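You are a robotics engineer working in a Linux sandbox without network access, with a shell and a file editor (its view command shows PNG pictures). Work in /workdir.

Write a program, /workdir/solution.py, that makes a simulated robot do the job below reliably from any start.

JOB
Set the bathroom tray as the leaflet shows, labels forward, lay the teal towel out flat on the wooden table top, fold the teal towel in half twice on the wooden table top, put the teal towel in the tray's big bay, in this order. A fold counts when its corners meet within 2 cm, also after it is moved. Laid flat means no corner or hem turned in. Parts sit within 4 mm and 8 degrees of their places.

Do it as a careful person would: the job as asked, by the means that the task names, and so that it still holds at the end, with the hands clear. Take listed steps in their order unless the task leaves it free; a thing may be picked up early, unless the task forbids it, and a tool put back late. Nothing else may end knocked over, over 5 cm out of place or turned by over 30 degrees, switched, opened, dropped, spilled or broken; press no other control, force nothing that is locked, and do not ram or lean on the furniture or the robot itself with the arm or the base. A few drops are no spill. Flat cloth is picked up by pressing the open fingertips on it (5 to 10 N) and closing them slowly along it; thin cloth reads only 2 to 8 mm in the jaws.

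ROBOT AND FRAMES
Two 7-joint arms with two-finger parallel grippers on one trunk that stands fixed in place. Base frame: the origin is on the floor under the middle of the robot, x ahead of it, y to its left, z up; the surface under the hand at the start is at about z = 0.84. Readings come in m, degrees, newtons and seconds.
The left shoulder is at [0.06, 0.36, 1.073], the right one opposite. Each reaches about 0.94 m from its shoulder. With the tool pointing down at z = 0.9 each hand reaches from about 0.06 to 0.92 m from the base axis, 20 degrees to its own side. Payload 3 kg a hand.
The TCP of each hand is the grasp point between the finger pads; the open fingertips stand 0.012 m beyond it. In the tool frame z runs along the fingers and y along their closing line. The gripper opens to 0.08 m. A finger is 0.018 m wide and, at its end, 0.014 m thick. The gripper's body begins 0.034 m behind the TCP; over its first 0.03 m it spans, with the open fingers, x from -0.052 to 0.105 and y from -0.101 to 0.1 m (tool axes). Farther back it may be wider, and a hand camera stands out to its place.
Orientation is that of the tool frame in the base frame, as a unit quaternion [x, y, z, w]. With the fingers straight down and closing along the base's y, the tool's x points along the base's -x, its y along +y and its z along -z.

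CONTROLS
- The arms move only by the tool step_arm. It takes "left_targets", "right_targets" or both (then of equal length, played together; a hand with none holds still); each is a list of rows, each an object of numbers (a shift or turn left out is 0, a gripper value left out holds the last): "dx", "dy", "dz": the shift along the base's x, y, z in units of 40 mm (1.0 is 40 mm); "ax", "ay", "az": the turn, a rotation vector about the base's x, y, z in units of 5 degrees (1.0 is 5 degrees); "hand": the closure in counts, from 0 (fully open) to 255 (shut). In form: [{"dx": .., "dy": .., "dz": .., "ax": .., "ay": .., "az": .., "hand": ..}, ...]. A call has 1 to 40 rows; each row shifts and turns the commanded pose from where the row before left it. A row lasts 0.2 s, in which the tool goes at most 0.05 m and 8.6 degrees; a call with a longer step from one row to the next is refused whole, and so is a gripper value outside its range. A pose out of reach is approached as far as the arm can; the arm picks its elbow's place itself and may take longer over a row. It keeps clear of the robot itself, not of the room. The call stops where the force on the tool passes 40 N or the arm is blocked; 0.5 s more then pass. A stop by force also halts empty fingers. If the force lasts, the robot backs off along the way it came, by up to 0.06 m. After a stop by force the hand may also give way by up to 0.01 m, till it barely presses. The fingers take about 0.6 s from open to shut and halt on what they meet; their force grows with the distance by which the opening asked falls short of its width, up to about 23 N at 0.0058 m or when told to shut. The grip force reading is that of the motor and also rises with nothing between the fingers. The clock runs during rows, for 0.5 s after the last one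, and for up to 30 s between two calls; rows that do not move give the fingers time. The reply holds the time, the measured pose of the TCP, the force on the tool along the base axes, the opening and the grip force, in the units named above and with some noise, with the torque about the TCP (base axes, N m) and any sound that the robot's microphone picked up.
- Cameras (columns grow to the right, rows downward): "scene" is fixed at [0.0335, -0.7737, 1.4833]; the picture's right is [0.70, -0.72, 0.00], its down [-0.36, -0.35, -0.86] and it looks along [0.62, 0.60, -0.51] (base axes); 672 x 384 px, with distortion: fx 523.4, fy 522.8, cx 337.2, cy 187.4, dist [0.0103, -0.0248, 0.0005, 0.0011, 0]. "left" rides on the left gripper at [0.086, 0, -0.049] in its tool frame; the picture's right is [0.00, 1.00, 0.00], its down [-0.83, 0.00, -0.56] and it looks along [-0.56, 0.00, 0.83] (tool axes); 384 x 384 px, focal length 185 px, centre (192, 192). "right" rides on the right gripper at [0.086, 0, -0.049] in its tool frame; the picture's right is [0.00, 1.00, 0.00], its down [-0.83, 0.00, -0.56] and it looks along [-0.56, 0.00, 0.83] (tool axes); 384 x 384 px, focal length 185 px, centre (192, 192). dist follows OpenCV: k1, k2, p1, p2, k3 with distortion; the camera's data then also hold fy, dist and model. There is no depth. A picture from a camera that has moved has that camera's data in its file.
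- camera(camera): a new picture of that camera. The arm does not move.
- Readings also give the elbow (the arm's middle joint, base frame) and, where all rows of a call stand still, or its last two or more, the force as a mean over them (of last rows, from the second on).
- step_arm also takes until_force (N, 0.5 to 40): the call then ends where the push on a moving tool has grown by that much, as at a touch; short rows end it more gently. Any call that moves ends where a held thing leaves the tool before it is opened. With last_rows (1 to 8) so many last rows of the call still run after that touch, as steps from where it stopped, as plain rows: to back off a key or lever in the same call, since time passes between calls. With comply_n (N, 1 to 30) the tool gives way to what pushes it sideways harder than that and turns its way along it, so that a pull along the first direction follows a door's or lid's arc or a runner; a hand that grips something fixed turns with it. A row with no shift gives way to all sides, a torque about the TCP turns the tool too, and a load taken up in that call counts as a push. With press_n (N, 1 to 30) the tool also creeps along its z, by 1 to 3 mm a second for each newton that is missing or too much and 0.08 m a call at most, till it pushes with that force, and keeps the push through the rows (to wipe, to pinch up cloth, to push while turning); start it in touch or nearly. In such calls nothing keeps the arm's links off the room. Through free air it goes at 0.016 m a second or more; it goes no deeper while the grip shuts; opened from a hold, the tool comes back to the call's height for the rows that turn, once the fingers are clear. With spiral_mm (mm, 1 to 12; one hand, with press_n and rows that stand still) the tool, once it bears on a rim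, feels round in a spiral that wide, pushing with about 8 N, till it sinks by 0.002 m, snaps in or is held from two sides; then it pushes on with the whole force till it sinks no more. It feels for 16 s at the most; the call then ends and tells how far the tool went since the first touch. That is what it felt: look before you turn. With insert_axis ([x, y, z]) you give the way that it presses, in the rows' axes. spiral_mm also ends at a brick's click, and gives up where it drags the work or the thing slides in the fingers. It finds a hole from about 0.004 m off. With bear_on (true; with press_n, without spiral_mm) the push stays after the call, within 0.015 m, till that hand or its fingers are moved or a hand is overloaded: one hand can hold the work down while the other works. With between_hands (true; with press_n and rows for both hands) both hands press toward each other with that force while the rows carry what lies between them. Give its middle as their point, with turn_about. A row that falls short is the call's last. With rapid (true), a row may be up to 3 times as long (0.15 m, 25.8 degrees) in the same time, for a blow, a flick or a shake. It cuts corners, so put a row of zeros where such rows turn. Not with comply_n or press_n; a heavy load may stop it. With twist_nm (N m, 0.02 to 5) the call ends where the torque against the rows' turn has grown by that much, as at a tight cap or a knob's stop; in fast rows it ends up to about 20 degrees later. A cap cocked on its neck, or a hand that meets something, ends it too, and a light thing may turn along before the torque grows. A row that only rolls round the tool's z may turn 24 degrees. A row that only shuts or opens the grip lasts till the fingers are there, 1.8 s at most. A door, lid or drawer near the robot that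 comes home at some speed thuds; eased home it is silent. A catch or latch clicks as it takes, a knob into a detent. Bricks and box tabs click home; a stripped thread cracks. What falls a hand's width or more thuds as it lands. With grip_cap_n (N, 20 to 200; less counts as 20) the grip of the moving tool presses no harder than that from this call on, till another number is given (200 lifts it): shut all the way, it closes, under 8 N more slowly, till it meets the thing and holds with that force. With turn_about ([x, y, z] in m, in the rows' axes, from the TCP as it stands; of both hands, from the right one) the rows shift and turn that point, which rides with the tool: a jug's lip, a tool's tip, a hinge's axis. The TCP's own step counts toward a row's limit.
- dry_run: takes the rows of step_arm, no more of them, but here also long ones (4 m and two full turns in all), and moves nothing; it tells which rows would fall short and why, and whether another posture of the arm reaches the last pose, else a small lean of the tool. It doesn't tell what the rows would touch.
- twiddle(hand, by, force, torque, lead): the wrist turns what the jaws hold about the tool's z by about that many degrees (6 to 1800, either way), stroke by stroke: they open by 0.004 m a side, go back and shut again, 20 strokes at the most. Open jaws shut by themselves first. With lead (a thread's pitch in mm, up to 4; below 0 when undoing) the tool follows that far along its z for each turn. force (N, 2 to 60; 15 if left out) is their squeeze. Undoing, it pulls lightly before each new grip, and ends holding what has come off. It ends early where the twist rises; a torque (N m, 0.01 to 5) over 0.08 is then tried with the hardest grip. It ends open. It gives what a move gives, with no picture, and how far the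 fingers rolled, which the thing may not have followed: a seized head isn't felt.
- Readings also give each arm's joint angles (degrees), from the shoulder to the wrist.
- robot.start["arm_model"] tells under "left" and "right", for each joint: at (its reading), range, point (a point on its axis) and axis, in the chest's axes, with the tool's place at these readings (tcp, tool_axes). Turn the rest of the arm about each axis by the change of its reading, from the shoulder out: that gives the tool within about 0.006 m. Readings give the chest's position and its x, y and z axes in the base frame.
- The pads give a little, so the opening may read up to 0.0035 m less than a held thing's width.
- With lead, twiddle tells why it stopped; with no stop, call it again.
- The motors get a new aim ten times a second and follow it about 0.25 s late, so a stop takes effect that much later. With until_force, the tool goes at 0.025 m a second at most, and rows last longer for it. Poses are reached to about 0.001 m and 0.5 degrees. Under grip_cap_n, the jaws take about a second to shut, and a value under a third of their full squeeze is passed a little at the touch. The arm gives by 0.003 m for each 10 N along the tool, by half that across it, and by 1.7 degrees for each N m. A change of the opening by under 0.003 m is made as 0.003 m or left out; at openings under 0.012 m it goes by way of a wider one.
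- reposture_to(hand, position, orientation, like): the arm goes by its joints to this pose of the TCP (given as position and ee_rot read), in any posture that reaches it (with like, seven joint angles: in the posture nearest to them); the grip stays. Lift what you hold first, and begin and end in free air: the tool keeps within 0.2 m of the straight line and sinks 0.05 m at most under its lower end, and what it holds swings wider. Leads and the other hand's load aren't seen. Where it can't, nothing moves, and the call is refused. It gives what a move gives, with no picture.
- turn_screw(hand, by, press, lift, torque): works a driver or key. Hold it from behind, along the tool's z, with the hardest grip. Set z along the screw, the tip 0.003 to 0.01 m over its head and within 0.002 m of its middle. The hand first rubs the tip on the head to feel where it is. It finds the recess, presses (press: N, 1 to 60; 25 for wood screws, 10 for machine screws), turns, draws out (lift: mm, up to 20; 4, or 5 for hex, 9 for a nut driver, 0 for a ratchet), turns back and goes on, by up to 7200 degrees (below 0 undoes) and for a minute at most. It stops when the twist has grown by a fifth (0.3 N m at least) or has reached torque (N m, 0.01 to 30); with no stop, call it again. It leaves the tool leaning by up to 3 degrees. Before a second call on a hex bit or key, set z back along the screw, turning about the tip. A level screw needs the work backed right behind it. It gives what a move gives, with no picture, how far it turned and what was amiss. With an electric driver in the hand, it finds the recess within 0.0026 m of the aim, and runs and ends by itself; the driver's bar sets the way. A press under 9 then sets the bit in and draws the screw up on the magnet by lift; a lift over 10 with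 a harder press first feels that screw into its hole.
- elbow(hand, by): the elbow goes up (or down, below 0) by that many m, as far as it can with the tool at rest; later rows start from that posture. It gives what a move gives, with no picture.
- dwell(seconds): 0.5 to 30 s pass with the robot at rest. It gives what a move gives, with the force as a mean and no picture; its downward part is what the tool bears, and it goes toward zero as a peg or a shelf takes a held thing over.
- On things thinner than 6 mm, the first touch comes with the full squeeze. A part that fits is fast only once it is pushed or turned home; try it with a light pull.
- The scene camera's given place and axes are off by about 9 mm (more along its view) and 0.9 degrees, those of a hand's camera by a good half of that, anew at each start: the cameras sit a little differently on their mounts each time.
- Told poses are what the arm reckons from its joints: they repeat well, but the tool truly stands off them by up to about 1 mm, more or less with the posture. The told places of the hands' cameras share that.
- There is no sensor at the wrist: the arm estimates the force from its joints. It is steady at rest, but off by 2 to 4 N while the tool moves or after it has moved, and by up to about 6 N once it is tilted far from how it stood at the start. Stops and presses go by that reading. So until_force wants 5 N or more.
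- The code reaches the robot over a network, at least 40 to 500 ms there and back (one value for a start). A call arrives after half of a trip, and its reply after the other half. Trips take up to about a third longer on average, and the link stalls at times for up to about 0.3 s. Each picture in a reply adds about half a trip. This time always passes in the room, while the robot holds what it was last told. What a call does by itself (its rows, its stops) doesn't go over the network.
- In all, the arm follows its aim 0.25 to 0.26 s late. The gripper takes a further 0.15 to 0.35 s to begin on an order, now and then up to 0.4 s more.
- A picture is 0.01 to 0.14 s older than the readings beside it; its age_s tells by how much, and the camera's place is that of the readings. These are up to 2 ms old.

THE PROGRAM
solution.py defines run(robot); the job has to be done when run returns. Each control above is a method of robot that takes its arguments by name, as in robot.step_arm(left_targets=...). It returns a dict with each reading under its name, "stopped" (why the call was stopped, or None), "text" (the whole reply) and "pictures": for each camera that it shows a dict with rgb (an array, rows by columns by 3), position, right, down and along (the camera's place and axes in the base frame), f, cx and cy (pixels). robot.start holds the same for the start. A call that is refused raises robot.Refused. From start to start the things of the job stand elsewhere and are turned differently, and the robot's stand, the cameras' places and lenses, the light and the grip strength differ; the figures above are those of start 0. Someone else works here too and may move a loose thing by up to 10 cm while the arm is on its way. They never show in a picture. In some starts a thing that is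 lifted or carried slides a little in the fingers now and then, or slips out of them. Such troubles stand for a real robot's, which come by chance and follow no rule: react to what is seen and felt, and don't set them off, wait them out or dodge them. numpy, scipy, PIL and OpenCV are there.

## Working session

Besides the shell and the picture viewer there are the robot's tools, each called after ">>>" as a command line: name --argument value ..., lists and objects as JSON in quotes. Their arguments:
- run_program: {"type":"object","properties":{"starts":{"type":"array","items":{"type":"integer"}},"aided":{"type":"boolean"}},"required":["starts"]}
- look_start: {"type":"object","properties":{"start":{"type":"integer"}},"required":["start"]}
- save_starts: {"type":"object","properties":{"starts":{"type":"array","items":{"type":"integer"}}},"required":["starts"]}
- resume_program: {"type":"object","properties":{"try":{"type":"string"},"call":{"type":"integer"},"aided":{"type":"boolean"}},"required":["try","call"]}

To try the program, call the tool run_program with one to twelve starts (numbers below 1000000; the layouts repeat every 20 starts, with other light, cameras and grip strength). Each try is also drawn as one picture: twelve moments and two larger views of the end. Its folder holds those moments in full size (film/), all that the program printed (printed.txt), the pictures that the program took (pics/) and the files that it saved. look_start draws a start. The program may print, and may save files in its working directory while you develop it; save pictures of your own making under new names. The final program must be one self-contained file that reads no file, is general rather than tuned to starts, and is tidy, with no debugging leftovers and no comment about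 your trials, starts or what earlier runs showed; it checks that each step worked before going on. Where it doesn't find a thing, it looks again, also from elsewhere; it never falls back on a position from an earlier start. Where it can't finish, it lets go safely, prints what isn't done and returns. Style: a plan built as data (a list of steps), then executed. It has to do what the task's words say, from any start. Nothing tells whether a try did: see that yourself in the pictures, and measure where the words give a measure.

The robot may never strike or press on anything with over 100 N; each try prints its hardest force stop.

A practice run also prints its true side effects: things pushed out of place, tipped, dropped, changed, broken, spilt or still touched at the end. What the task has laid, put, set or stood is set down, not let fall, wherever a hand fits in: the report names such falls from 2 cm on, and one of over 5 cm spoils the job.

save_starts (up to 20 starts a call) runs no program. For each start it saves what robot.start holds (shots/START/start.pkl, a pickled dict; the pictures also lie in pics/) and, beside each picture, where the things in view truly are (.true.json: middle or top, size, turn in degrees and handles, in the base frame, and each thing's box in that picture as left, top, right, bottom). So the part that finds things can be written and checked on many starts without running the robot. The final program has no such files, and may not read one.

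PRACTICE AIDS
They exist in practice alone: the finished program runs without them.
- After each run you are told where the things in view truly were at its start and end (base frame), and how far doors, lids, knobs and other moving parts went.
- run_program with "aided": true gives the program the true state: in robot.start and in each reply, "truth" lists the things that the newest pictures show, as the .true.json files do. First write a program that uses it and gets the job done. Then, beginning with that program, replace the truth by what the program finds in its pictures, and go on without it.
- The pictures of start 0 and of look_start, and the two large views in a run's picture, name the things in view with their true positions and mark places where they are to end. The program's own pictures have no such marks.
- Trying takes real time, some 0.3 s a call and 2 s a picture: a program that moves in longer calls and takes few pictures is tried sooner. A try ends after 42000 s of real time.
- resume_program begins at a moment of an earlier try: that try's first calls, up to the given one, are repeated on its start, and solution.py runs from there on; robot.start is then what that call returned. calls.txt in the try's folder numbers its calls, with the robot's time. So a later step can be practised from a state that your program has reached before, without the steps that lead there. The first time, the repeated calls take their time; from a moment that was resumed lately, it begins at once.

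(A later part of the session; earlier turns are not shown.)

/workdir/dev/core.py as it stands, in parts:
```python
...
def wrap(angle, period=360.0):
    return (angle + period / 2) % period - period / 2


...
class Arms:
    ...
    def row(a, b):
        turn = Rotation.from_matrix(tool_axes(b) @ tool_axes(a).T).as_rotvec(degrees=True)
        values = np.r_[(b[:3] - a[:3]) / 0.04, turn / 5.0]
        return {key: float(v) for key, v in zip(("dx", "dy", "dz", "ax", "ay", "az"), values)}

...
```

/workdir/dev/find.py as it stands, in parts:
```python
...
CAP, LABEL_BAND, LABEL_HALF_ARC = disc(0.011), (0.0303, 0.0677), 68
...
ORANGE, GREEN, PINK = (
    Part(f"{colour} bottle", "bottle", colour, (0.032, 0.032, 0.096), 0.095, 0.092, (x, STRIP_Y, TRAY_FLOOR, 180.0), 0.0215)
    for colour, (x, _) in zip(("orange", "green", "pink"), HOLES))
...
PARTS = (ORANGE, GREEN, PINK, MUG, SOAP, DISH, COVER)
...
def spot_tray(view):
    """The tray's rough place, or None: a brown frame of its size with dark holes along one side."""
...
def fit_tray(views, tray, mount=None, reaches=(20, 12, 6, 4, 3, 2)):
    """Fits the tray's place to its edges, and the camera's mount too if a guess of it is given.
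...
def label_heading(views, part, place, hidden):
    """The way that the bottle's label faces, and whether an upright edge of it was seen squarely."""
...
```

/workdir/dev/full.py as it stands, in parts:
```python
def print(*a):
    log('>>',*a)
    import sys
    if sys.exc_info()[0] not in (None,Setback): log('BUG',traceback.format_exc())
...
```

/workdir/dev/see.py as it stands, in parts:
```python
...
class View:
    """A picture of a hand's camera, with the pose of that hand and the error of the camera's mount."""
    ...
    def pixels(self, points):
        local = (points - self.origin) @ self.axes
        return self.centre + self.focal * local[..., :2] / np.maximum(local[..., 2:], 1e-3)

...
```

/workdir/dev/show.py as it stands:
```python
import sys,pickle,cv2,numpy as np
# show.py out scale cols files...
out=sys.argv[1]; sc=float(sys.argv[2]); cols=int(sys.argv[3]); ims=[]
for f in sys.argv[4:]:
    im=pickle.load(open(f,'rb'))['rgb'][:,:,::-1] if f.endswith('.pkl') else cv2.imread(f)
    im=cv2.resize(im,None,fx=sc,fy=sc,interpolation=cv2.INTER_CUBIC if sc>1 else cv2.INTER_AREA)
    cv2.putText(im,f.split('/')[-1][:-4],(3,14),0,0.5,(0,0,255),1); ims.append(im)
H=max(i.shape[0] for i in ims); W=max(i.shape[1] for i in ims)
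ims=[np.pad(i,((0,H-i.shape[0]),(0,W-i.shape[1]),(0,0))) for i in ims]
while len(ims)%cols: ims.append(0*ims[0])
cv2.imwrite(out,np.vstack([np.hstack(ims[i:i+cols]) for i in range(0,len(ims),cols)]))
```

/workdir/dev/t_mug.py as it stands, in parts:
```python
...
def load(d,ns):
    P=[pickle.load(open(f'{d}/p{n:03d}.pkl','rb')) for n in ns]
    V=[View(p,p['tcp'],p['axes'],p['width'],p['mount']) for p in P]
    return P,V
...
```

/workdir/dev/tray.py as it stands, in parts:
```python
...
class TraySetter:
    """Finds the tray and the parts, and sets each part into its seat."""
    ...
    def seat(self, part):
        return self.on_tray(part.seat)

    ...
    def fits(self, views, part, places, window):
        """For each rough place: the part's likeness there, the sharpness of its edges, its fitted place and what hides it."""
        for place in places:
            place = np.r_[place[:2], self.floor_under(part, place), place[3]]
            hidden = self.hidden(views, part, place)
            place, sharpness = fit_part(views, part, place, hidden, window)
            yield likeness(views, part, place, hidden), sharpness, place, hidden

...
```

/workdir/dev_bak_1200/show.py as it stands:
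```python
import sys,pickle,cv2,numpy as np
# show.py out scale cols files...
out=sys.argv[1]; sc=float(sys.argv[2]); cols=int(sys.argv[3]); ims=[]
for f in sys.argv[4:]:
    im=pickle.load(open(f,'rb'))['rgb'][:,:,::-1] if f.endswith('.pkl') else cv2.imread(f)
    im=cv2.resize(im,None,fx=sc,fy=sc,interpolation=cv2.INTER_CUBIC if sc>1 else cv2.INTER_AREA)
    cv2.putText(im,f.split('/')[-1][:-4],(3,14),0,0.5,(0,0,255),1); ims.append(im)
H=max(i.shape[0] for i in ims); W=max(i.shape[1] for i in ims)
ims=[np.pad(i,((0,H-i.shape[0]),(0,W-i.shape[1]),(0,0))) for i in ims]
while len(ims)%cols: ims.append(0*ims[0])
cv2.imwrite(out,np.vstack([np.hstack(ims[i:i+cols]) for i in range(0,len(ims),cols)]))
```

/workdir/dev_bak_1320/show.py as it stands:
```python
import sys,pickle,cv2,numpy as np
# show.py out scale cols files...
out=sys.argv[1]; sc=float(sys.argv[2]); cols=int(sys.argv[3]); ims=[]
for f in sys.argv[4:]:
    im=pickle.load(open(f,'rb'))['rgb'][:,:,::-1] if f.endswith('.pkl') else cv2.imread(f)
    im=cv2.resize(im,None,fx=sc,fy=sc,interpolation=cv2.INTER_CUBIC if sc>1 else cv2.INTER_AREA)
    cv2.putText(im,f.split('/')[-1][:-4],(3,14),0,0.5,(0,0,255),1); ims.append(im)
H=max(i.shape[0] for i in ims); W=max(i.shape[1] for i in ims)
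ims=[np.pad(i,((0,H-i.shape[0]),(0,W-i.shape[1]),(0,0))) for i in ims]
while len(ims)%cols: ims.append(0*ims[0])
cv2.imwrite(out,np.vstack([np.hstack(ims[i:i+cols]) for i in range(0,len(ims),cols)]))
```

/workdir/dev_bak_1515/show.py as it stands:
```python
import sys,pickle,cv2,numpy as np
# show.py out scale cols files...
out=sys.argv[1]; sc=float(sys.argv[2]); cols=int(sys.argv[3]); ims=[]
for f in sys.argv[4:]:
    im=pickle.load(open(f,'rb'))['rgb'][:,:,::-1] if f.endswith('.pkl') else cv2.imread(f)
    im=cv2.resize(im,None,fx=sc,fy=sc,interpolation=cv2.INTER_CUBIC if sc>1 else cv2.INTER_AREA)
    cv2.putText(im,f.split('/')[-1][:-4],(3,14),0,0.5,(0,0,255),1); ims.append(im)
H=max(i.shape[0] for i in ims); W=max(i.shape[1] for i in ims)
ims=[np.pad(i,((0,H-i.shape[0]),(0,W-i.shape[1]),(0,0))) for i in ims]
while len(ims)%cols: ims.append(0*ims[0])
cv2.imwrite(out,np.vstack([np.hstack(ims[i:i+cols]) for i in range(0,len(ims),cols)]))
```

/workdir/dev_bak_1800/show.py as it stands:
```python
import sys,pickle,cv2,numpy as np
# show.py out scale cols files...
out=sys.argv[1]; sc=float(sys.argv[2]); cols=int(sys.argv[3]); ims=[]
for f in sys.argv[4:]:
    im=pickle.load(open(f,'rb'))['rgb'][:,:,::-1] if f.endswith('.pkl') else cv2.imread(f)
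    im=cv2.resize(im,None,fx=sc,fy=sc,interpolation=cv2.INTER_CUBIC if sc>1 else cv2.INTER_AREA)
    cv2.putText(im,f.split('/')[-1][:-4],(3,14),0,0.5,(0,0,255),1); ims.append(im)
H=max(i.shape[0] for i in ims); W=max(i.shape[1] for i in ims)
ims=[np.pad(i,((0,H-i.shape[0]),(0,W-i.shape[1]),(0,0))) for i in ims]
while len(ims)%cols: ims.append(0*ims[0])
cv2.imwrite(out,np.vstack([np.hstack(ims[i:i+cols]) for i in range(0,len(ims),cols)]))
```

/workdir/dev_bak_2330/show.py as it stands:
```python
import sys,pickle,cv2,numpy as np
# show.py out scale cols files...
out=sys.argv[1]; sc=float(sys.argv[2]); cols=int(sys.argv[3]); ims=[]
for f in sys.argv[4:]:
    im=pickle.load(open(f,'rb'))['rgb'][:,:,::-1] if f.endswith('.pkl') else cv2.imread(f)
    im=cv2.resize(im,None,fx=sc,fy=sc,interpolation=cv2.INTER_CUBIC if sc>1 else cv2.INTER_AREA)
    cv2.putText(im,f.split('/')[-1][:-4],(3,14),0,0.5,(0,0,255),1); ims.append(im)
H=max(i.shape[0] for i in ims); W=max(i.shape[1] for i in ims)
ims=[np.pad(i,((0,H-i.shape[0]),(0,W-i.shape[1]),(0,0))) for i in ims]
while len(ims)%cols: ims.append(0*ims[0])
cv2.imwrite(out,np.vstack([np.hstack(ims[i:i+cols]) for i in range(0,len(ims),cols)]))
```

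```bash
cd /workdir; cat dev/tray.py | sed -n 330,700p; cat runs/066_start2008/printed.txt
```

```text
        return self.plan(part, near_hole, HANDS, pitches, any_turn=True)

    def aside(self, part, needs=()):
        """A transfer of the part to a spot in or beside the bay where it is clear of the first need, and of the others if it can be."""
        others = [part_block(other, there) for other, there in self.places.items() if other is not part]
        spots = []
        for x, y in itertools.product(np.linspace(-0.09, 0.09, 7), (-0.19, *np.linspace(-0.10, 0.01, 5))):
            spot = self.on_tray((x, y, TRAY_FLOOR * (y > -0.15), part.seat[3]))
            rooms = [min(clearance(hold.sweep, [part_block(part, spot)]) for hold in (need.take, need.put)) for need in needs]
            elbow_room = clearance(placed(solid((part.outline, 0.01), (part.outline / 3, 0.01)), spot), others)
            if all(room >= 0.012 for room in rooms[:1]) and elbow_room >= 0.008:
                cost = 2.0 * sum(room < 0.012 for room in rooms) + 2.5 * (y < -0.15) - 80 * elbow_room
                spots.append((cost + 4 * np.linalg.norm(spot[:2] - self.places[part][:2]), x, y, spot))
        hands = sorted(HANDS, key=lambda hand: hand != self.busy)
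        pitches, count = (RIGHTING_PITCHES, 10) if is_askew(self.places[part]) else ((0,), 6)
        options = [(cost + transfer.cost, k, transfer) for k, (cost, _, _, spot) in enumerate(sorted(spots)[:count])
                   if (transfer := self.plan(part, spot, hands, pitches, any_turn=True))]
        return min(options)[2] if options else None

    def lay_out(self, part):
        """A transfer of a tall part that has tipped to the open table, where it lies with room to be stood up, or None."""
        others, options = self.blocks([part]), []
        for x, angle in itertools.product((-0.05, 0.0, 0.05) if part.is_tall else (), (0.0, 180.0)):
            foot = np.r_[(x, -0.205) + part.height / 2 * towards(angle), part.size[0] / 2, angle]
            goal = np.r_[self.on_tray(foot), 90.0 * towards(self.tray[3] + angle)]
            if clearance(np.vstack(part.solids(goal)), others) >= 0.012:
                options.append(self.plan(part, goal, HANDS, (-90, -70, 70, 90), any_turn=True))
        return min(filter(None, options), key=lambda option: option.cost, default=None)

    def slide(self, part):
        """A slide under shut fingertips that frees a flat or tipped part from beside a wall, or None."""
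        place, options, blocks = self.places[part], [], self.blocks([part])
        if part.is_tall and not is_askew(place):
            return None
        hand = min(HANDS, key=lambda hand: hand != self.busy)
        body = placed(solid(*((part.outline, z) for z in np.linspace(0.002, min(part.height, 0.075), 5))), place)
        rise = part.size[0] / 2 if part.is_tall else part.top - part.height / 2
        under_tips = np.r_[placed(np.array([[0.0, 0.0, part.height / 2]]), place)[0] + (0.0, 0.0, rise - part.top), place[3]]
        takes = self.holds(hand, part, under_tips, 0, range(0, 360, 30), on_top=True)
        for distance, angle in itertools.product((0.015, 0.03, 0.045), range(0, 360, 45)):
            shift = np.r_[distance * towards(self.tray[3] + angle), 0.0, 0.0]
            if clearance(body + shift[:3] / 2, blocks) < 0.001 or clearance(body + shift[:3], blocks) < 0.002:
                continue
            goal = np.r_[place[:4] + shift, place[4:]] if part.is_tall else np.r_[place[:2] + shift[:2], self.ground(place), place[3]]
            gain = min((grip.burden + 20 * distance for pitch in ((-90, 90) if part.is_tall else (0,))
                        for grip in self.holds(hand, part, goal, pitch, part.offsets(180 if part.is_tall else 45)).values()),
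                       default=30.0 - 100 * distance)
            for offset, put in self.holds(hand, part, under_tips + shift, 0, takes, on_top=True).items():
                options.append(Transfer(hand, part, goal, takes[offset], put, takes[offset].burden + put.burden + gain, slides=True))
        return min(options, key=lambda option: option.cost, default=None)

    def unblocked(self, transfer, later):
        """The transfer, or the one that first takes out of its way what is in it; None if that cannot be done."""
        for _ in range(3):
            if transfer is None or not transfer.blockers:
                return transfer
            blocker = transfer.blockers[0]
            transfer = self.aside(blocker, [transfer, *later]) or self.slide(blocker)
        return None

    def next_transfer(self, part):
        """What to move next so that the part gets into its seat: what has tipped, the part itself, or what is in the way."""
        tipped = [other for other in PARTS if is_askew(self.places[other])]
        later = [transfer for other in (DISH, SOAP)
                 if not (other in (part, *tipped) or self.is_seated(other)) and (transfer := self.onward(other))]
        part, means = (tipped[0], (self.aside, self.lay_out, self.slide)) if tipped else (part, (self.onward, self.aside, self.slide))
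        for plan in means:
            if transfer := self.unblocked(plan(part), later):
                return transfer
        raise Setback(f"no grip on the {part.name} was found")

    def way(self, transfer, take, put):
        """The poses by which the part, held at the first pose, comes to just over the second, or None."""
        part, place = transfer.part, self.places[transfer.part]
        start, over = (shifted(p, *(placed(np.array([[0.0, 0.0, part.sink * self.is_on_strip(at)]]), at)[0] - at[:3] + (0.0, 0.0, CARRY_GAP)))
                       for p, at in ((take, place), (put, transfer.goal)))
        if self.is_on_strip(place) and self.is_on_strip(transfer.goal):
            return [start, over]
        load = placed(solid(*((part.outline[::2], z) for z in (0.0, min(part.height, 0.07)))), place) - take[:3]
        stops = np.array([self.on_tray((x, y, 0.0, 0.0))[:2] for x in np.linspace(-0.135, 0.135, 7) for y in (0.08, 0.02, -0.045, -0.11)])
        points, blocks = np.vstack([hand_points(part.held), load @ tool_axes(take)]), self.blocks([part])
        if is_askew(place):
            load, blocks = None, [*blocks, block(self.on_tray((0.0, 0.0, -0.1, 0.0)), (2.0, 2.0, 0.1 + TRAY_FLOOR))]
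        way = route(transfer.hand, start, shifted(over, dz=0.004), points, blocks, load, stops)
        return way and [start, *way, over]

    # Doing

    def approach(self, wanted):
        """Brings a hand over what is to be moved next and makes sure of its place from there."""
        transfer, surveyed = self.next_transfer(wanted), False
        for _ in range(6):
            hand, part = transfer.hand, transfer.part
            if hand not in self.eyes.mounts:
                self.view_tray(hand)
            self.use(hand)
            self.go(hand, backed(transfer.take.pose), part.opening)
            if is_askew(self.places[part]):
                return transfer
            lost = not (self.confirm(hand, part) or surveyed)
            if lost:
                surveyed = True
                self.survey()
            before, transfer = transfer, self.next_transfer(wanted)
            change = transfer.take.pose - before.take.pose
            if not lost and (transfer.hand, transfer.part) == (hand, part) and np.linalg.norm(change[:3]) < 0.012 and np.abs(change[3:]).max() < 35:
                return transfer
        raise Setback(f"the place of the {wanted.name} stays in doubt")

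    def take(self, transfer):
        hand, part, at = transfer.hand, transfer.part, transfer.take.pose
        self.arms.move({hand: [backed(at, 0.04), backed(at, 0.028)]}, step=0.03)
        if self.arms.touch({hand: at}, 8):
            raise Setback(f"the fingers met something at the {part.name}")
        self.arms.grip([hand], [(part.opening + 2 * part.held) / 3, 0.0])
        if abs(self.arms.width(hand) - part.held) > 0.005:
            raise Setback(f"the {part.name} is not in the fingers")

    def carry(self, transfer):
        """Takes the part to just over its goal and returns the pose at which it will stand there."""
        hand, part, held_at = transfer.hand, transfer.part, self.arms.pose(transfer.hand)
        error = held_at - transfer.take.pose
        put = shifted(transfer.put.pose, *(error[:2] @ towards(held_at[3]) * towards(transfer.put.pose[3])), error[2])
        way = self.way(transfer, held_at, put)
        if way is None:
            raise Setback(f"the {part.name} has no free way")
        self.way_back = [held_at, *way]
        self.arms.move({hand: way}, step=0.03, rest=1)
        self.arms.check(hand, way[-1])
        return put

    def tap(self, hand, at):
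        """Lowers the shut fingertips till they touch, and tells how high over the pose that was."""
        self.arms.grip([hand], 0.0)
        self.arms.move({hand: shifted(at, dz=0.016)}, step=0.03)
        self.arms.touch({hand: shifted(at, dz=-0.005)}, 6)
        return self.arms.pose(hand)[2] - at[2]

    def withdraw(self, transfer):
        self.arms.move({transfer.hand: backed(transfer.put.pose)}, step=0.03)
        self.arms.grip([transfer.hand], transfer.part.opening)

    def drag(self, transfer):
        """Slides the part along under the shut fingertips."""
        hand, at = transfer.hand, transfer.take.pose
        self.tap(hand, at)
        self.arms.move({hand: self.arms.pose(hand) + transfer.put.pose - at}, step=0.005, press_n=6)
        self.places[transfer.part] = transfer.goal
        self.withdraw(transfer)

    def is_home(self, transfer):
        """Feels whether the dish, just set down, sits in its shallow pocket and not with one side on the rim."""
        height = self.tap(transfer.hand, shifted(transfer.put.pose, dz=DISH.top + FINGERTIP - DISH.grip))
        self.withdraw(transfer)
        return height < 0.0025

    def lower(self, hand, put, start):
        """Lowers the part from so high over the pose till it touches, and tells how high that was."""
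        here = self.arms.pose(hand)
        self.arms.move({hand: [shifted(here, dz=put[2] + start - here[2]), shifted(put, dz=start)]}, step=0.012)
        self.arms.touch({hand: shifted(put, dz=-0.002)}, 6)
        return self.arms.pose(hand)[2] - put[2]

    def set_down(self, transfer, put):
        """Sets the part down. Where it meets the rim of its seat, it is tried a little to each side in turn."""
        hand, part = transfer.hand, transfer.part
        sink = part.sink * self.is_on_strip(transfer.goal)
        heights, nudges = [self.lower(hand, put, sink + CARRY_GAP)], iter(0.0014 * NUDGES if part is DISH else 0.0022 * NUDGES[:18])
        start = heights[0] + 0.004 + sink * (sink < 0.015)
        while sink and min(heights) > 0.6 * sink and np.ptp(heights) < 0.6 * sink:
            nudge = next(nudges, None)
            if nudge is None:
                raise Setback(f"the {part.name} does not go into its place")
            heights.append(self.lower(hand, shifted(put, *nudge), start))
        if heights[-1] > heights[0] and self.lower(hand, put, start) > heights[-1] - 0.6 * sink:
            raise Setback(f"the {part.name} has slid in the fingers")
        self.arms.grip([hand], [part.held + 0.004, part.opening])
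        self.places[part], self.way_back = transfer.goal, []
        self.arms.move({hand: backed(self.arms.pose(hand))}, step=0.03, rest=1)

    def inspect(self, hand, part):
        """Tells whether the part is found where it was set down."""
        place, views = self.places[part], []
        if part.kind != "bottle" or not self.is_on_strip(place):
            return self.confirm(hand, part)
        self.use("left")
        for yaw, z in sorted(LABEL_VIEWS, key=lambda view: abs(view[0] - self.arms.pose("left")[3])):
            yaw += self.tray[3]
            self.go("left", in_reach("left", pose(place[:2] - 0.05 * towards(yaw), z, yaw)), 0.08)
            views.append(self.eyes.look("left"))
        return self.locate(views, part, place)

    def let_go(self):
        """After a setback: puts back what the hand still holds and draws the hand clear."""
        hand, way, self.way_back = self.busy, self.way_back, []
        if way and self.arms.width(hand) > 0.015:
            nearest = np.argmin([self.arms.miss(hand, p)[0] for p in way[1:]]) + 1
            self.arms.touch({hand: way[nearest:0:-1]}, 15, step=0.02)
            self.arms.touch({hand: way[0]}, 6)
        self.arms.grip([hand], min(max(self.arms.width(hand) + 0.012, 0.036), 0.08))
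        if self.arms.pose(hand)[2] < 0.99:
            self.arms.move({hand: backed(self.arms.pose(hand))}, step=0.02, rest=1)

    def recover(self):
        self.let_go()
        self.survey()

    def set(self, part):
        """Sets the part into its seat."""
        home = True
        for _ in range(8):
            if home and self.is_seated(part, closely=True):
                return
            transfer = self.approach(part)
            all_upright = not self.unsure
            self.unsure.add(transfer.part)
            if transfer.slides:
                self.drag(transfer)
            else:
                self.take(transfer)
                self.set_down(transfer, self.carry(transfer))
            if transfer.part is DISH and self.is_seated(DISH):
                home = self.is_home(transfer)
            if all_upright and self.inspect(transfer.hand, transfer.part):
                self.unsure.clear()
            else:
                self.survey()

    def check(self, parts):
        """Looks the tray over, sets again what has left its seat and parks the hands."""
        self.survey()
        for part in parts:
            if not self.is_seated(part):
                self.set(part)
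        if "right" not in self.eyes.mounts:
            self.view_tray("right")
        self.park()
        self.checked = all(map(self.is_seated, parts))
done: find the tray and its parts
done: set the orange bottle
done: set the green bottle
done: set the pink bottle
done: set the soap dish
setback: set the soap: the soap does not go into its place
done: set the soap
done: set the mug
done: set the mug cover
done: check the tray
done: lay the towel flat
done: fold the towel once
done: fold the towel again
done: put the towel in the bay
the job is done
```

```bash
cd /workdir; python3 dev/show.py v/a.png .8 6 runs/066_start2010/pics/{059_left,061_left,097_left,099_left,114_left,116_left,193_right,197_left,199_left,201_left,203_left,206_right,210_left,221_left,223_left,225_left,236_left,238_left,246_left,256_left,259_left,276_left,296_left,298_left}.png
```

```text
(no output)
```

View /workdir/v/a.png

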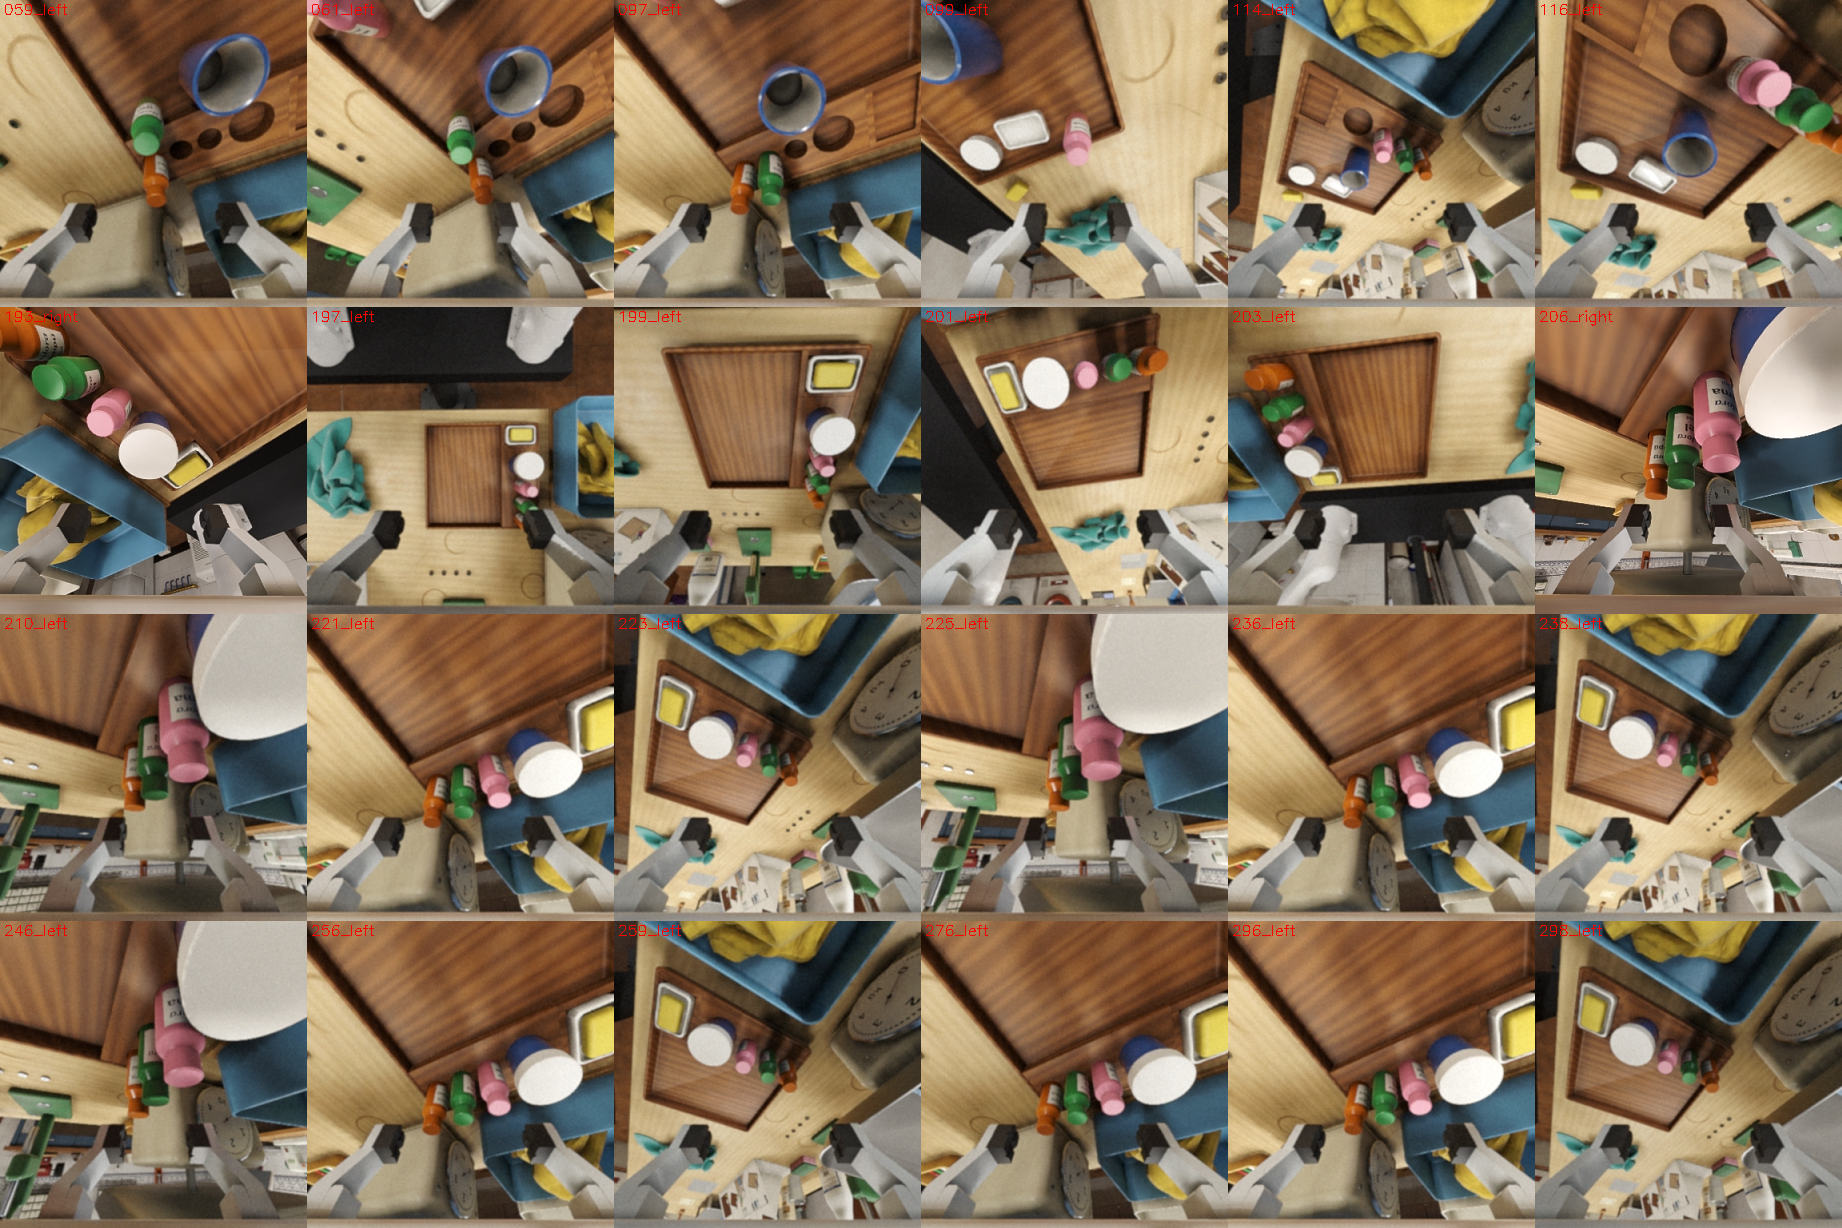

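```bash
cd /workdir; cat dev/see.py | sed -n 1,135p; grep -n "def label_heading" -B12 -A60 dev/find.py; cat dev/vt.py | head -60
```

```text
def disc(radius, corners=32):
    angles = np.arange(corners) * 2 * np.pi / corners
    return radius * np.c_[np.cos(angles), np.sin(angles)]


def slab(length, width, rounding=0.002):
    """The outline of a rectangle with rounded corners."""
    arc = turned(disc(rounding, 16), 11.25)
    return arc + np.sign(arc) * [length / 2 - rounding, width / 2 - rounding]


def solid(*levels):
    """The corners of a convex body that has these outlines at these heights."""
    return np.vstack([np.c_[outline, np.full(len(outline), z)] for outline, z in levels])


def is_askew(place):
    return len(place) > 4


def placed(points, place):
    """The points of a thing that stands at this place: x, y, z, its turn and, if it is askew, its lean."""
    points = np.c_[turned(points[:, :2], place[3]), points[:, 2]]
    return (points @ leaning(place[4:]).T if is_askew(place) else points) + place[:3]


def ramp(values, low, high):
    return np.clip((values - low) / (high - low), 0.0, 1.0)


TABLE_TONES = np.array([0.12, -0.26, 5.15])

# How surely a pixel has a colour, by its redness, blueness and brightness against the table's wood.
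COLOURS = {
    "orange": lambda red, blue, light: ramp(red, 0.08, 0.18) * np.maximum(
        ramp(blue, -0.35, -0.75) * ramp(light, -1.5, -1.0), ramp(blue, 0.05, -0.05) * ramp(light, -0.3, -0.1)),
    "green": lambda red, blue, light: ramp(red, -0.2, -0.55) * ramp(blue, 0.1, -0.05),
    "pink": lambda red, blue, light: ramp(red - 0.25 * blue, -0.05, 0.08) * ramp(blue, 0.08, 0.26) * ramp(light, -1.7, -1.2),
    "blue": lambda red, blue, light: ramp(blue, 0.3, 0.55) * ramp(red, 0.2, 0.05),
    "yellow": lambda red, blue, light: ramp(blue + 3 * red, -0.12, -0.4) * ramp(red, -0.3, -0.15) * ramp(blue, -0.08, -0.25) * ramp(light, -1.3, -0.8),
    "white": lambda red, blue, light: ramp(blue - red, 0.1, 0.3) * ramp(abs(red + 0.08), 0.2, 0.1) * ramp(blue, 0.45, 0.35) * ramp(light, -0.9, -0.3),
    "label": lambda red, blue, light: ramp(blue, -0.02, 0.12) * ramp(abs(red + 0.05), 0.25, 0.12) * ramp(light, -1.9, -1.4),
    "teal": lambda red, blue, light: ramp(red, -0.15, -0.55) * ramp(blue, -0.15, 0.0) * ramp(blue, 0.5, 0.4),
    "wood": lambda red, blue, light: ramp(abs(red), 0.14, 0.08) * ramp(blue, 0.16, 0.1) * ramp(blue, -0.4, -0.3) * ramp(light, -1.1, -0.8),
    "brown": lambda red, blue, light: ramp(red + 0.4 * blue, 0.05, 0.18) * ramp(light, -0.1, -0.4),
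}


class View:
    """A picture of a hand's camera, with the pose of that hand and the error of the camera's mount."""

    def __init__(self, picture, tcp, tool, opening, mount):
        self.rgb = picture["rgb"].astype(np.float32)
        self.focal = picture["f"]
        self.centre = np.array([picture["cx"], picture["cy"]]) - 0.5
        self.told_origin = np.array(picture["position"], float)
        self.told_axes = np.array([picture["right"], picture["down"], picture["along"]], float).T
        self.tcp, self.tool = np.array(tcp, float), tool
        self.set_mount(mount)
        self.opening = opening
        self.free = ~self.hand_mask(opening)
        logs = np.log(cv2.GaussianBlur(self.rgb, (0, 0), 0.6) + 4.0)
        tones = np.dstack([logs[..., 0] - logs[..., 1], logs[..., 2] - logs[..., 1], logs[..., 1]])
        wood = self.free & np.all(np.abs(tones - TABLE_TONES) < [0.1, 0.16, 0.6], 2)
        table = np.median(tones[wood], 0) if wood.sum() > 2000 else TABLE_TONES
        gain = np.clip(TABLE_TONES[1] / table[1], 0.85, 1.4)
        self.tones = (tones - table) * [gain, gain, 1.0]
        # Where strong light has burnt out the green but not the blue, a thing is yellower than it shows.
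        self.tones[..., 1] -= 0.3 * ramp(self.rgb[..., 1], 247.0, 254.0) * ramp(self.rgb[..., 2], 225.0, 205.0)
        smooth = np.where(self.free[..., None], cv2.GaussianBlur(np.sqrt(self.rgb), (0, 0), 0.6), np.float32("nan"))
        self.slopes = [cv2.Sobel(smooth, -1, *order, scale=1 / 8) for order in ((1, 0), (0, 1))]

    def colour(self, *names):
        """How surely each pixel has one of these colours; not a number where the hand hides it."""
        sure = np.max([COLOURS[name](*np.moveaxis(self.tones, 2, 0)) for name in names], 0)
        return np.where(self.free, sure, np.nan)

    def set_mount(self, mount):
        self.origin = self.told_origin + self.told_axes @ mount[:3]
        self.axes = self.told_axes @ Rotation.from_rotvec(mount[3:]).as_matrix()

    def pixels(self, points):
        local = (points - self.origin) @ self.axes
        return self.centre + self.focal * local[..., :2] / np.maximum(local[..., 2:], 1e-3)

    def points(self, pixels, z):
        """Where the rays of these pixels meet the level z."""
        flat = (np.asarray(pixels, float) - self.centre) / self.focal
        rays = np.concatenate([flat, np.ones_like(flat[..., :1])], -1) @ self.axes.T
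        return self.origin + rays * (z - self.origin[2]) / np.minimum(rays[..., 2:], -1e-3)

    def mask(self, *solids):
        covered = np.zeros(self.rgb.shape[:2], np.uint8)
        for corners in solids:
            hull = cv2.convexHull(np.clip(self.pixels(corners), -1e4, 1e4).astype(np.float32))
            cv2.fillConvexPoly(covered, np.round(hull * 16).astype(np.int32), 1, shift=4)
        return covered > 0

    def hand_mask(self, opening):
        tip = slab(0.024, 0.021) + [0.0, opening / 2 + 0.007]
        root = slab(0.030, 0.026) + [0.0, opening / 2 + 0.020]
        fingers = [solid((tip, 0.014), (tip, -0.010)), solid((tip, 0.0), (root, -0.020), (root, -0.036))]
        parts = fingers + [f * [1, -1, 1] for f in fingers] + [solid((slab(0.05, 0.22), -0.030), (slab(0.05, 0.22), -0.07))]
        return self.mask(*(self.tcp + part @ self.tool.T for part in parts))

    def sample(self, image, pixels):
        """The image at these pixels; not a number outside it."""
        pixels = np.asarray(pixels, np.float32)
        return cv2.remap(image.astype(np.float32), pixels[..., 0], pixels[..., 1], cv2.INTER_LINEAR,
                         borderValue=(math.nan,) * 3)

    def outline(self, solids, spacing=3.0):
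        """Points of the solids that lie on their joint silhouette, and its outward normals in the picture."""
        flats = [self.pixels(corners).astype(np.float32) for corners in solids]
        hulls = [cv2.convexHull(flat, returnPoints=False)[:, 0] for flat in flats]
        points, normals = [], []
        for corners, flat, hull in zip(solids, flats, hulls):
            sides = flat[np.roll(hull, -1)] - flat[hull]
            lengths = np.maximum(np.linalg.norm(sides, axis=1), 1e-6)
            ends = np.cumsum(lengths)
            stops = np.linspace(0.0, ends[-1], int(np.clip(ends[-1] / spacing, 12, 300)), endpoint=False)
            k = np.searchsorted(ends, stops)
            share = (1.0 - (ends[k] - stops) / lengths[k])[:, None]
            near, far = hull[k], np.roll(hull, -1)[k]
            depth = np.maximum((corners - self.origin) @ self.axes[:, 2], 1e-3)[:, None]
            share = share * depth[near] / (share * depth[near] + (1 - share) * depth[far])
            spots = corners[near] * (1 - share) + corners[far] * share
            bare = np.ones(len(spots), bool)
            for other, other_hull in zip(flats, hulls):
                if other is not flat:
                    bare &= [cv2.pointPolygonTest(other[other_hull], tuple(p), True) < -1.0 for p in self.pixels(spots)]
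            points.append(spots[bare])
            normals.append((sides[k][:, ::-1] * [1, -1] / lengths[k, None])[bare])
355-    outward = disc(1.0, 360)
356-    wall = np.array([np.c_[place[:2] + 0.016 * outward, np.full(360, place[2] + z)]
357-                     for z in np.linspace(LABEL_BAND[0] + 0.004, LABEL_BAND[1] - 0.005, 12)])
358-    sight = view.origin - wall[6]
359-    layers = np.dstack([view.colour("label") - view.colour(part.colour), view.tones[..., :2] @ BOTTLE_TINTS[part.colour]])
360-    band = view.sample(np.where(hidden[..., None], np.nan, layers), view.pixels(wall))
361-    seen = np.isfinite(band).all(2)
362-    paper, tint = (np.where(seen[..., None], band, 0.0).sum(0) / np.maximum(seen.sum(0), 1)[:, None]).T
363-    facing = np.sum(sight[:, :2] * outward, 1) / np.linalg.norm(sight, axis=1)
364-    return np.maximum(facing - 0.2, 0.0) / np.linalg.norm(sight, axis=1) * (seen.sum(0) >= 8), paper, tint
365-
366-
367:def label_heading(views, part, place, hidden):
368-    """The way that the bottle's label faces, and whether an upright edge of it was seen squarely."""
369-    angles = np.arange(360.0)
370-    bands = [label_band(view, part, fit_part([view], part, place, [mask], 0.003)[0], mask) for view, mask in zip(views, hidden)]
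371-    votes = sum(weight * (paper - 0.15) for weight, paper, _ in bands)
372-    match = np.sign(LABEL_HALF_ARC - np.abs(wrap(angles[:, None] - angles))) @ votes
373-    rough = heading(disc(1.0, 360)[match >= match.max() - 0.02 * np.abs(votes).sum()].sum(0))
374-    edges = {-1: [], 1: []}
375-    for (weight, _, tint), side in itertools.product(bands, edges):
376-        step = side * sum(np.roll(tint, -k) - np.roll(tint, k) for k in range(1, 11)) / 10
377-        weight = np.minimum(np.roll(weight, 10), np.roll(weight, -10))
378-        offset = wrap(angles - rough - side * LABEL_HALF_ARC)
379-        best = np.argmax(ndimage.gaussian_filter1d(step * (weight > 0.05), 2.0, mode="wrap") * (np.abs(offset) <= 25))
380-        if step[best] > 0.2 and weight[best] > 0.3 and abs(offset[best]) < 25:
381-            edges[side].append((offset[best], weight[best] ** 2))
382-    offsets = [np.average([o for o, _ in seen], weights=[w for _, w in seen]) for seen in edges.values() if seen]
383-    return (rough + np.mean(offsets), True) if offsets else (rough, False)
import sys,pickle,glob
exec(open('/workdir/dev/core.py').read()); exec(open('/workdir/dev/see.py').read()); exec(open('/workdir/dev/find.py').read())
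STARTS=(101,123,166,187,209,230,251,273)
def load(s,tag,mount=np.zeros(6),run='017'):
    p=pickle.load(open(f'/workdir/runs/{run}_start{s}/{tag}.pkl','rb')); v=View(p,p['tcp'],p['axes'],p['width'],mount); v.truth=p['truth']; return v
def grid(ims,cols,out='/workdir/v/a.png'):
    H=max(i.shape[0] for i in ims); W=max(i.shape[1] for i in ims)
    ims=[np.pad(i,((0,H-i.shape[0]),(0,W-i.shape[1]),(0,0))) for i in ims]
    while len(ims)%cols: ims.append(0*ims[0])
    cv2.imwrite(out,np.vstack([np.hstack(ims[i:i+cols]) for i in range(0,len(ims),cols)]))
def draw(v,sc,*sets,crop=None):
    im=cv2.resize(np.clip(v.rgb[:,:,::-1],0,255).astype(np.uint8),None,fx=sc,fy=sc,interpolation=cv2.INTER_CUBIC)
    for px,col in sets:
        for q in px:
            if np.all(np.abs(q)<2000): cv2.circle(im,tuple(np.round(((q+.5)*sc-.5)*16).astype(int)),12,col,-1,cv2.LINE_AA,4)
    if crop is not None:
        c,r=crop; im=cv2.getRectSubPix(im,(int(2*r*sc),)*2,tuple(map(float,(np.array(c)+.5)*sc)))
    return im
def rectify(v,o,u,w,nu,nw,res,img=None):
    U,W=np.meshgrid(np.arange(nu)*res,np.arange(nw)*res)
    X=np.array(o)+U[...,None]*np.array(u)+W[...,None]*np.array(w); q=v.pixels(X).astype(np.float32)
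    return cv2.remap(np.clip(v.rgb[:,:,::-1],0,255).astype(np.uint8) if img is None else img,q[...,0],q[...,1],cv2.INTER_CUBIC)
```

```bash
cd /workdir; sed -n 345,355p dev/find.py; cat > dev/rp.py <<'E'
"""Replays the vision on a clean run's own pictures."""
import sys,json,glob,cv2
for f in 'core see find room tray'.split(): exec(open(f'/workdir/dev/{f}.py').read())
CAM=np.array([[0,1,0],[-.829,0,-.559],[-.559,0,.829]]).T
def view(f,mount=np.zeros(6),width=.08):
    p=json.load(open(f[:-4]+'.json')); p['rgb']=cv2.imread(f)[:,:,::-1].copy(); A=np.array([p['right'],p['down'],p['along']]).T; T=A@CAM.T
    return View(p,np.array(p['position'])-T@[.086,0,-.049],T,width,mount)
def calib(d):
    V=[view(f) for f in sorted(glob.glob(d+'/pics/*_left.png'))[1:5]]; tray,mount,met=fit_tray(V,spot_tray(V[0]),np.zeros(6)); return tray,mount
def setter(tray):
    S=TraySetter(None,None); S.tray=S.first_tray=tray; S.places={p:S.seat(p) for p in PARTS}; return S
def read(S,V,part):
    r=[]
    for like,sharp,place,hidden in S.fits(V,part,[S.seat(part)],.003): h,seen=label_heading(V,part,place,hidden); r.append('%s %+.1f%s'%(part.colour,wrap(h-S.seat(part)[3]),'' if seen else '?'))
    return r[0]
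def band(v,S,part):
    a=np.radians(np.linspace(90,270,181))+math.radians(S.tray[3]); z=np.linspace(.075,.015,60); P=S.seat(part)[:3]+np.stack([.016*np.cos(a)+0*z[:,None],.016*np.sin(a)+0*z[:,None],z[:,None]+0*a],-1)
    q=np.float32(v.pixels(P)); im=cv2.remap(np.uint8(v.rgb[:,:,::-1]),q[...,0],q[...,1],cv2.INTER_CUBIC); im[:,((v.origin-P[30])[:,:2]*np.c_[np.cos(a),np.sin(a)]).sum(1)<0]=0
    im=np.uint8(np.clip(im*1.4,0,255)); im[:6,[90-int(LABEL_HALF_ARC),90,90+int(LABEL_HALF_ARC)]]=(0,0,255); return cv2.resize(im,None,fx=1.6,fy=1.6)
E
cat > dev/t_rp.py <<'E'
exec(open('/workdir/dev/rp.py').read())
d='/workdir/runs/066_start2010'; tray,mount=calib(d); print(tray,mount); S=setter(tray); ims=[]
for ns in ((95,97),(197,199,201,203),(221,223),(236,238),(256,259),(276,278),(296,298),(301,303,306,308),(310,312,314,316)):
    V=[view(f'{d}/pics/{n:03d}_left.png',mount) for n in ns]
    if len(ns)>2: print('   tray',np.round((fit_tray(V,tray)[0]-tray)*[1e3,1e3,1e3,1],1))
    print(ns,[read(S,V,p) for p in (ORANGE,GREEN,PINK)]); row=[band(v,S,GREEN) for v in V]; ims.append(np.hstack(row+[0*row[0]]*(4-len(row))))
cv2.imwrite('/workdir/v/a.png',np.vstack(ims))
E
python3 dev/t_rp.py; grep -n "LABEL_HALF_ARC =\|LABEL_BAND\b.*=\|BOTTLE_TINTS =" dev/find.py
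```

```text
        def scores(moved):
            return np.ravel(template.scores(lambda points: placed(local(points, origin), moved)[None]))

        place = np.array(climb(lambda moved: scores(moved) @ (1.0, RIM_WEIGHT[part.colour]) - 30 * sunk(part, moved), place, part, scales)[1])
    return place, scores(place)[0]


def label_band(view, part, place, hidden):
    """For each degree round the bottle: how squarely the camera sees it, how much it looks like paper, and its tint."""
    outward = disc(1.0, 360)
[0.50495479 0.16084452 0.84       0.11877424] [-0.00052761  0.00012037  0.0003231  -0.00549311 -0.00894474  0.0065677 ]
(95, 97) ['orange +0.4', 'green -1.6', 'pink -162.6?']
   tray [-0.4  1.3  0.  -0.4]
(197, 199, 201, 203) ['orange +4.9', 'green +6.9', 'pink -1.2']
(221, 223) ['orange -0.6', 'green -6.6', 'pink -1.1']
(236, 238) ['orange -1.1', 'green -8.1', 'pink -1.1']
(256, 259) ['orange -0.6', 'green -7.1', 'pink -1.1']
(276, 278) ['orange -2.1', 'green -6.6', 'pink -1.1']
(296, 298) ['orange -1.1', 'green -8.6', 'pink -0.6']
   tray [-0.8  1.5  0.  -0.3]
(301, 303, 306, 308) ['orange +4.9', 'green +2.4', 'pink -0.9']
   tray [-0.8  1.5  0.  -0.3]
(310, 312, 314, 316) ['orange +4.9', 'green +1.3', 'pink -0.0']
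8:CAP, LABEL_BAND, LABEL_HALF_ARC = disc(0.011), (0.0303, 0.0677), 68
9:BOTTLE_TINTS = {"orange": (0.6, -1.0), "green": (-1.2, -0.4), "pink": (1.8, 0.8)}
75:        for z in LABEL_BAND if self.kind == "bottle" else ():
```

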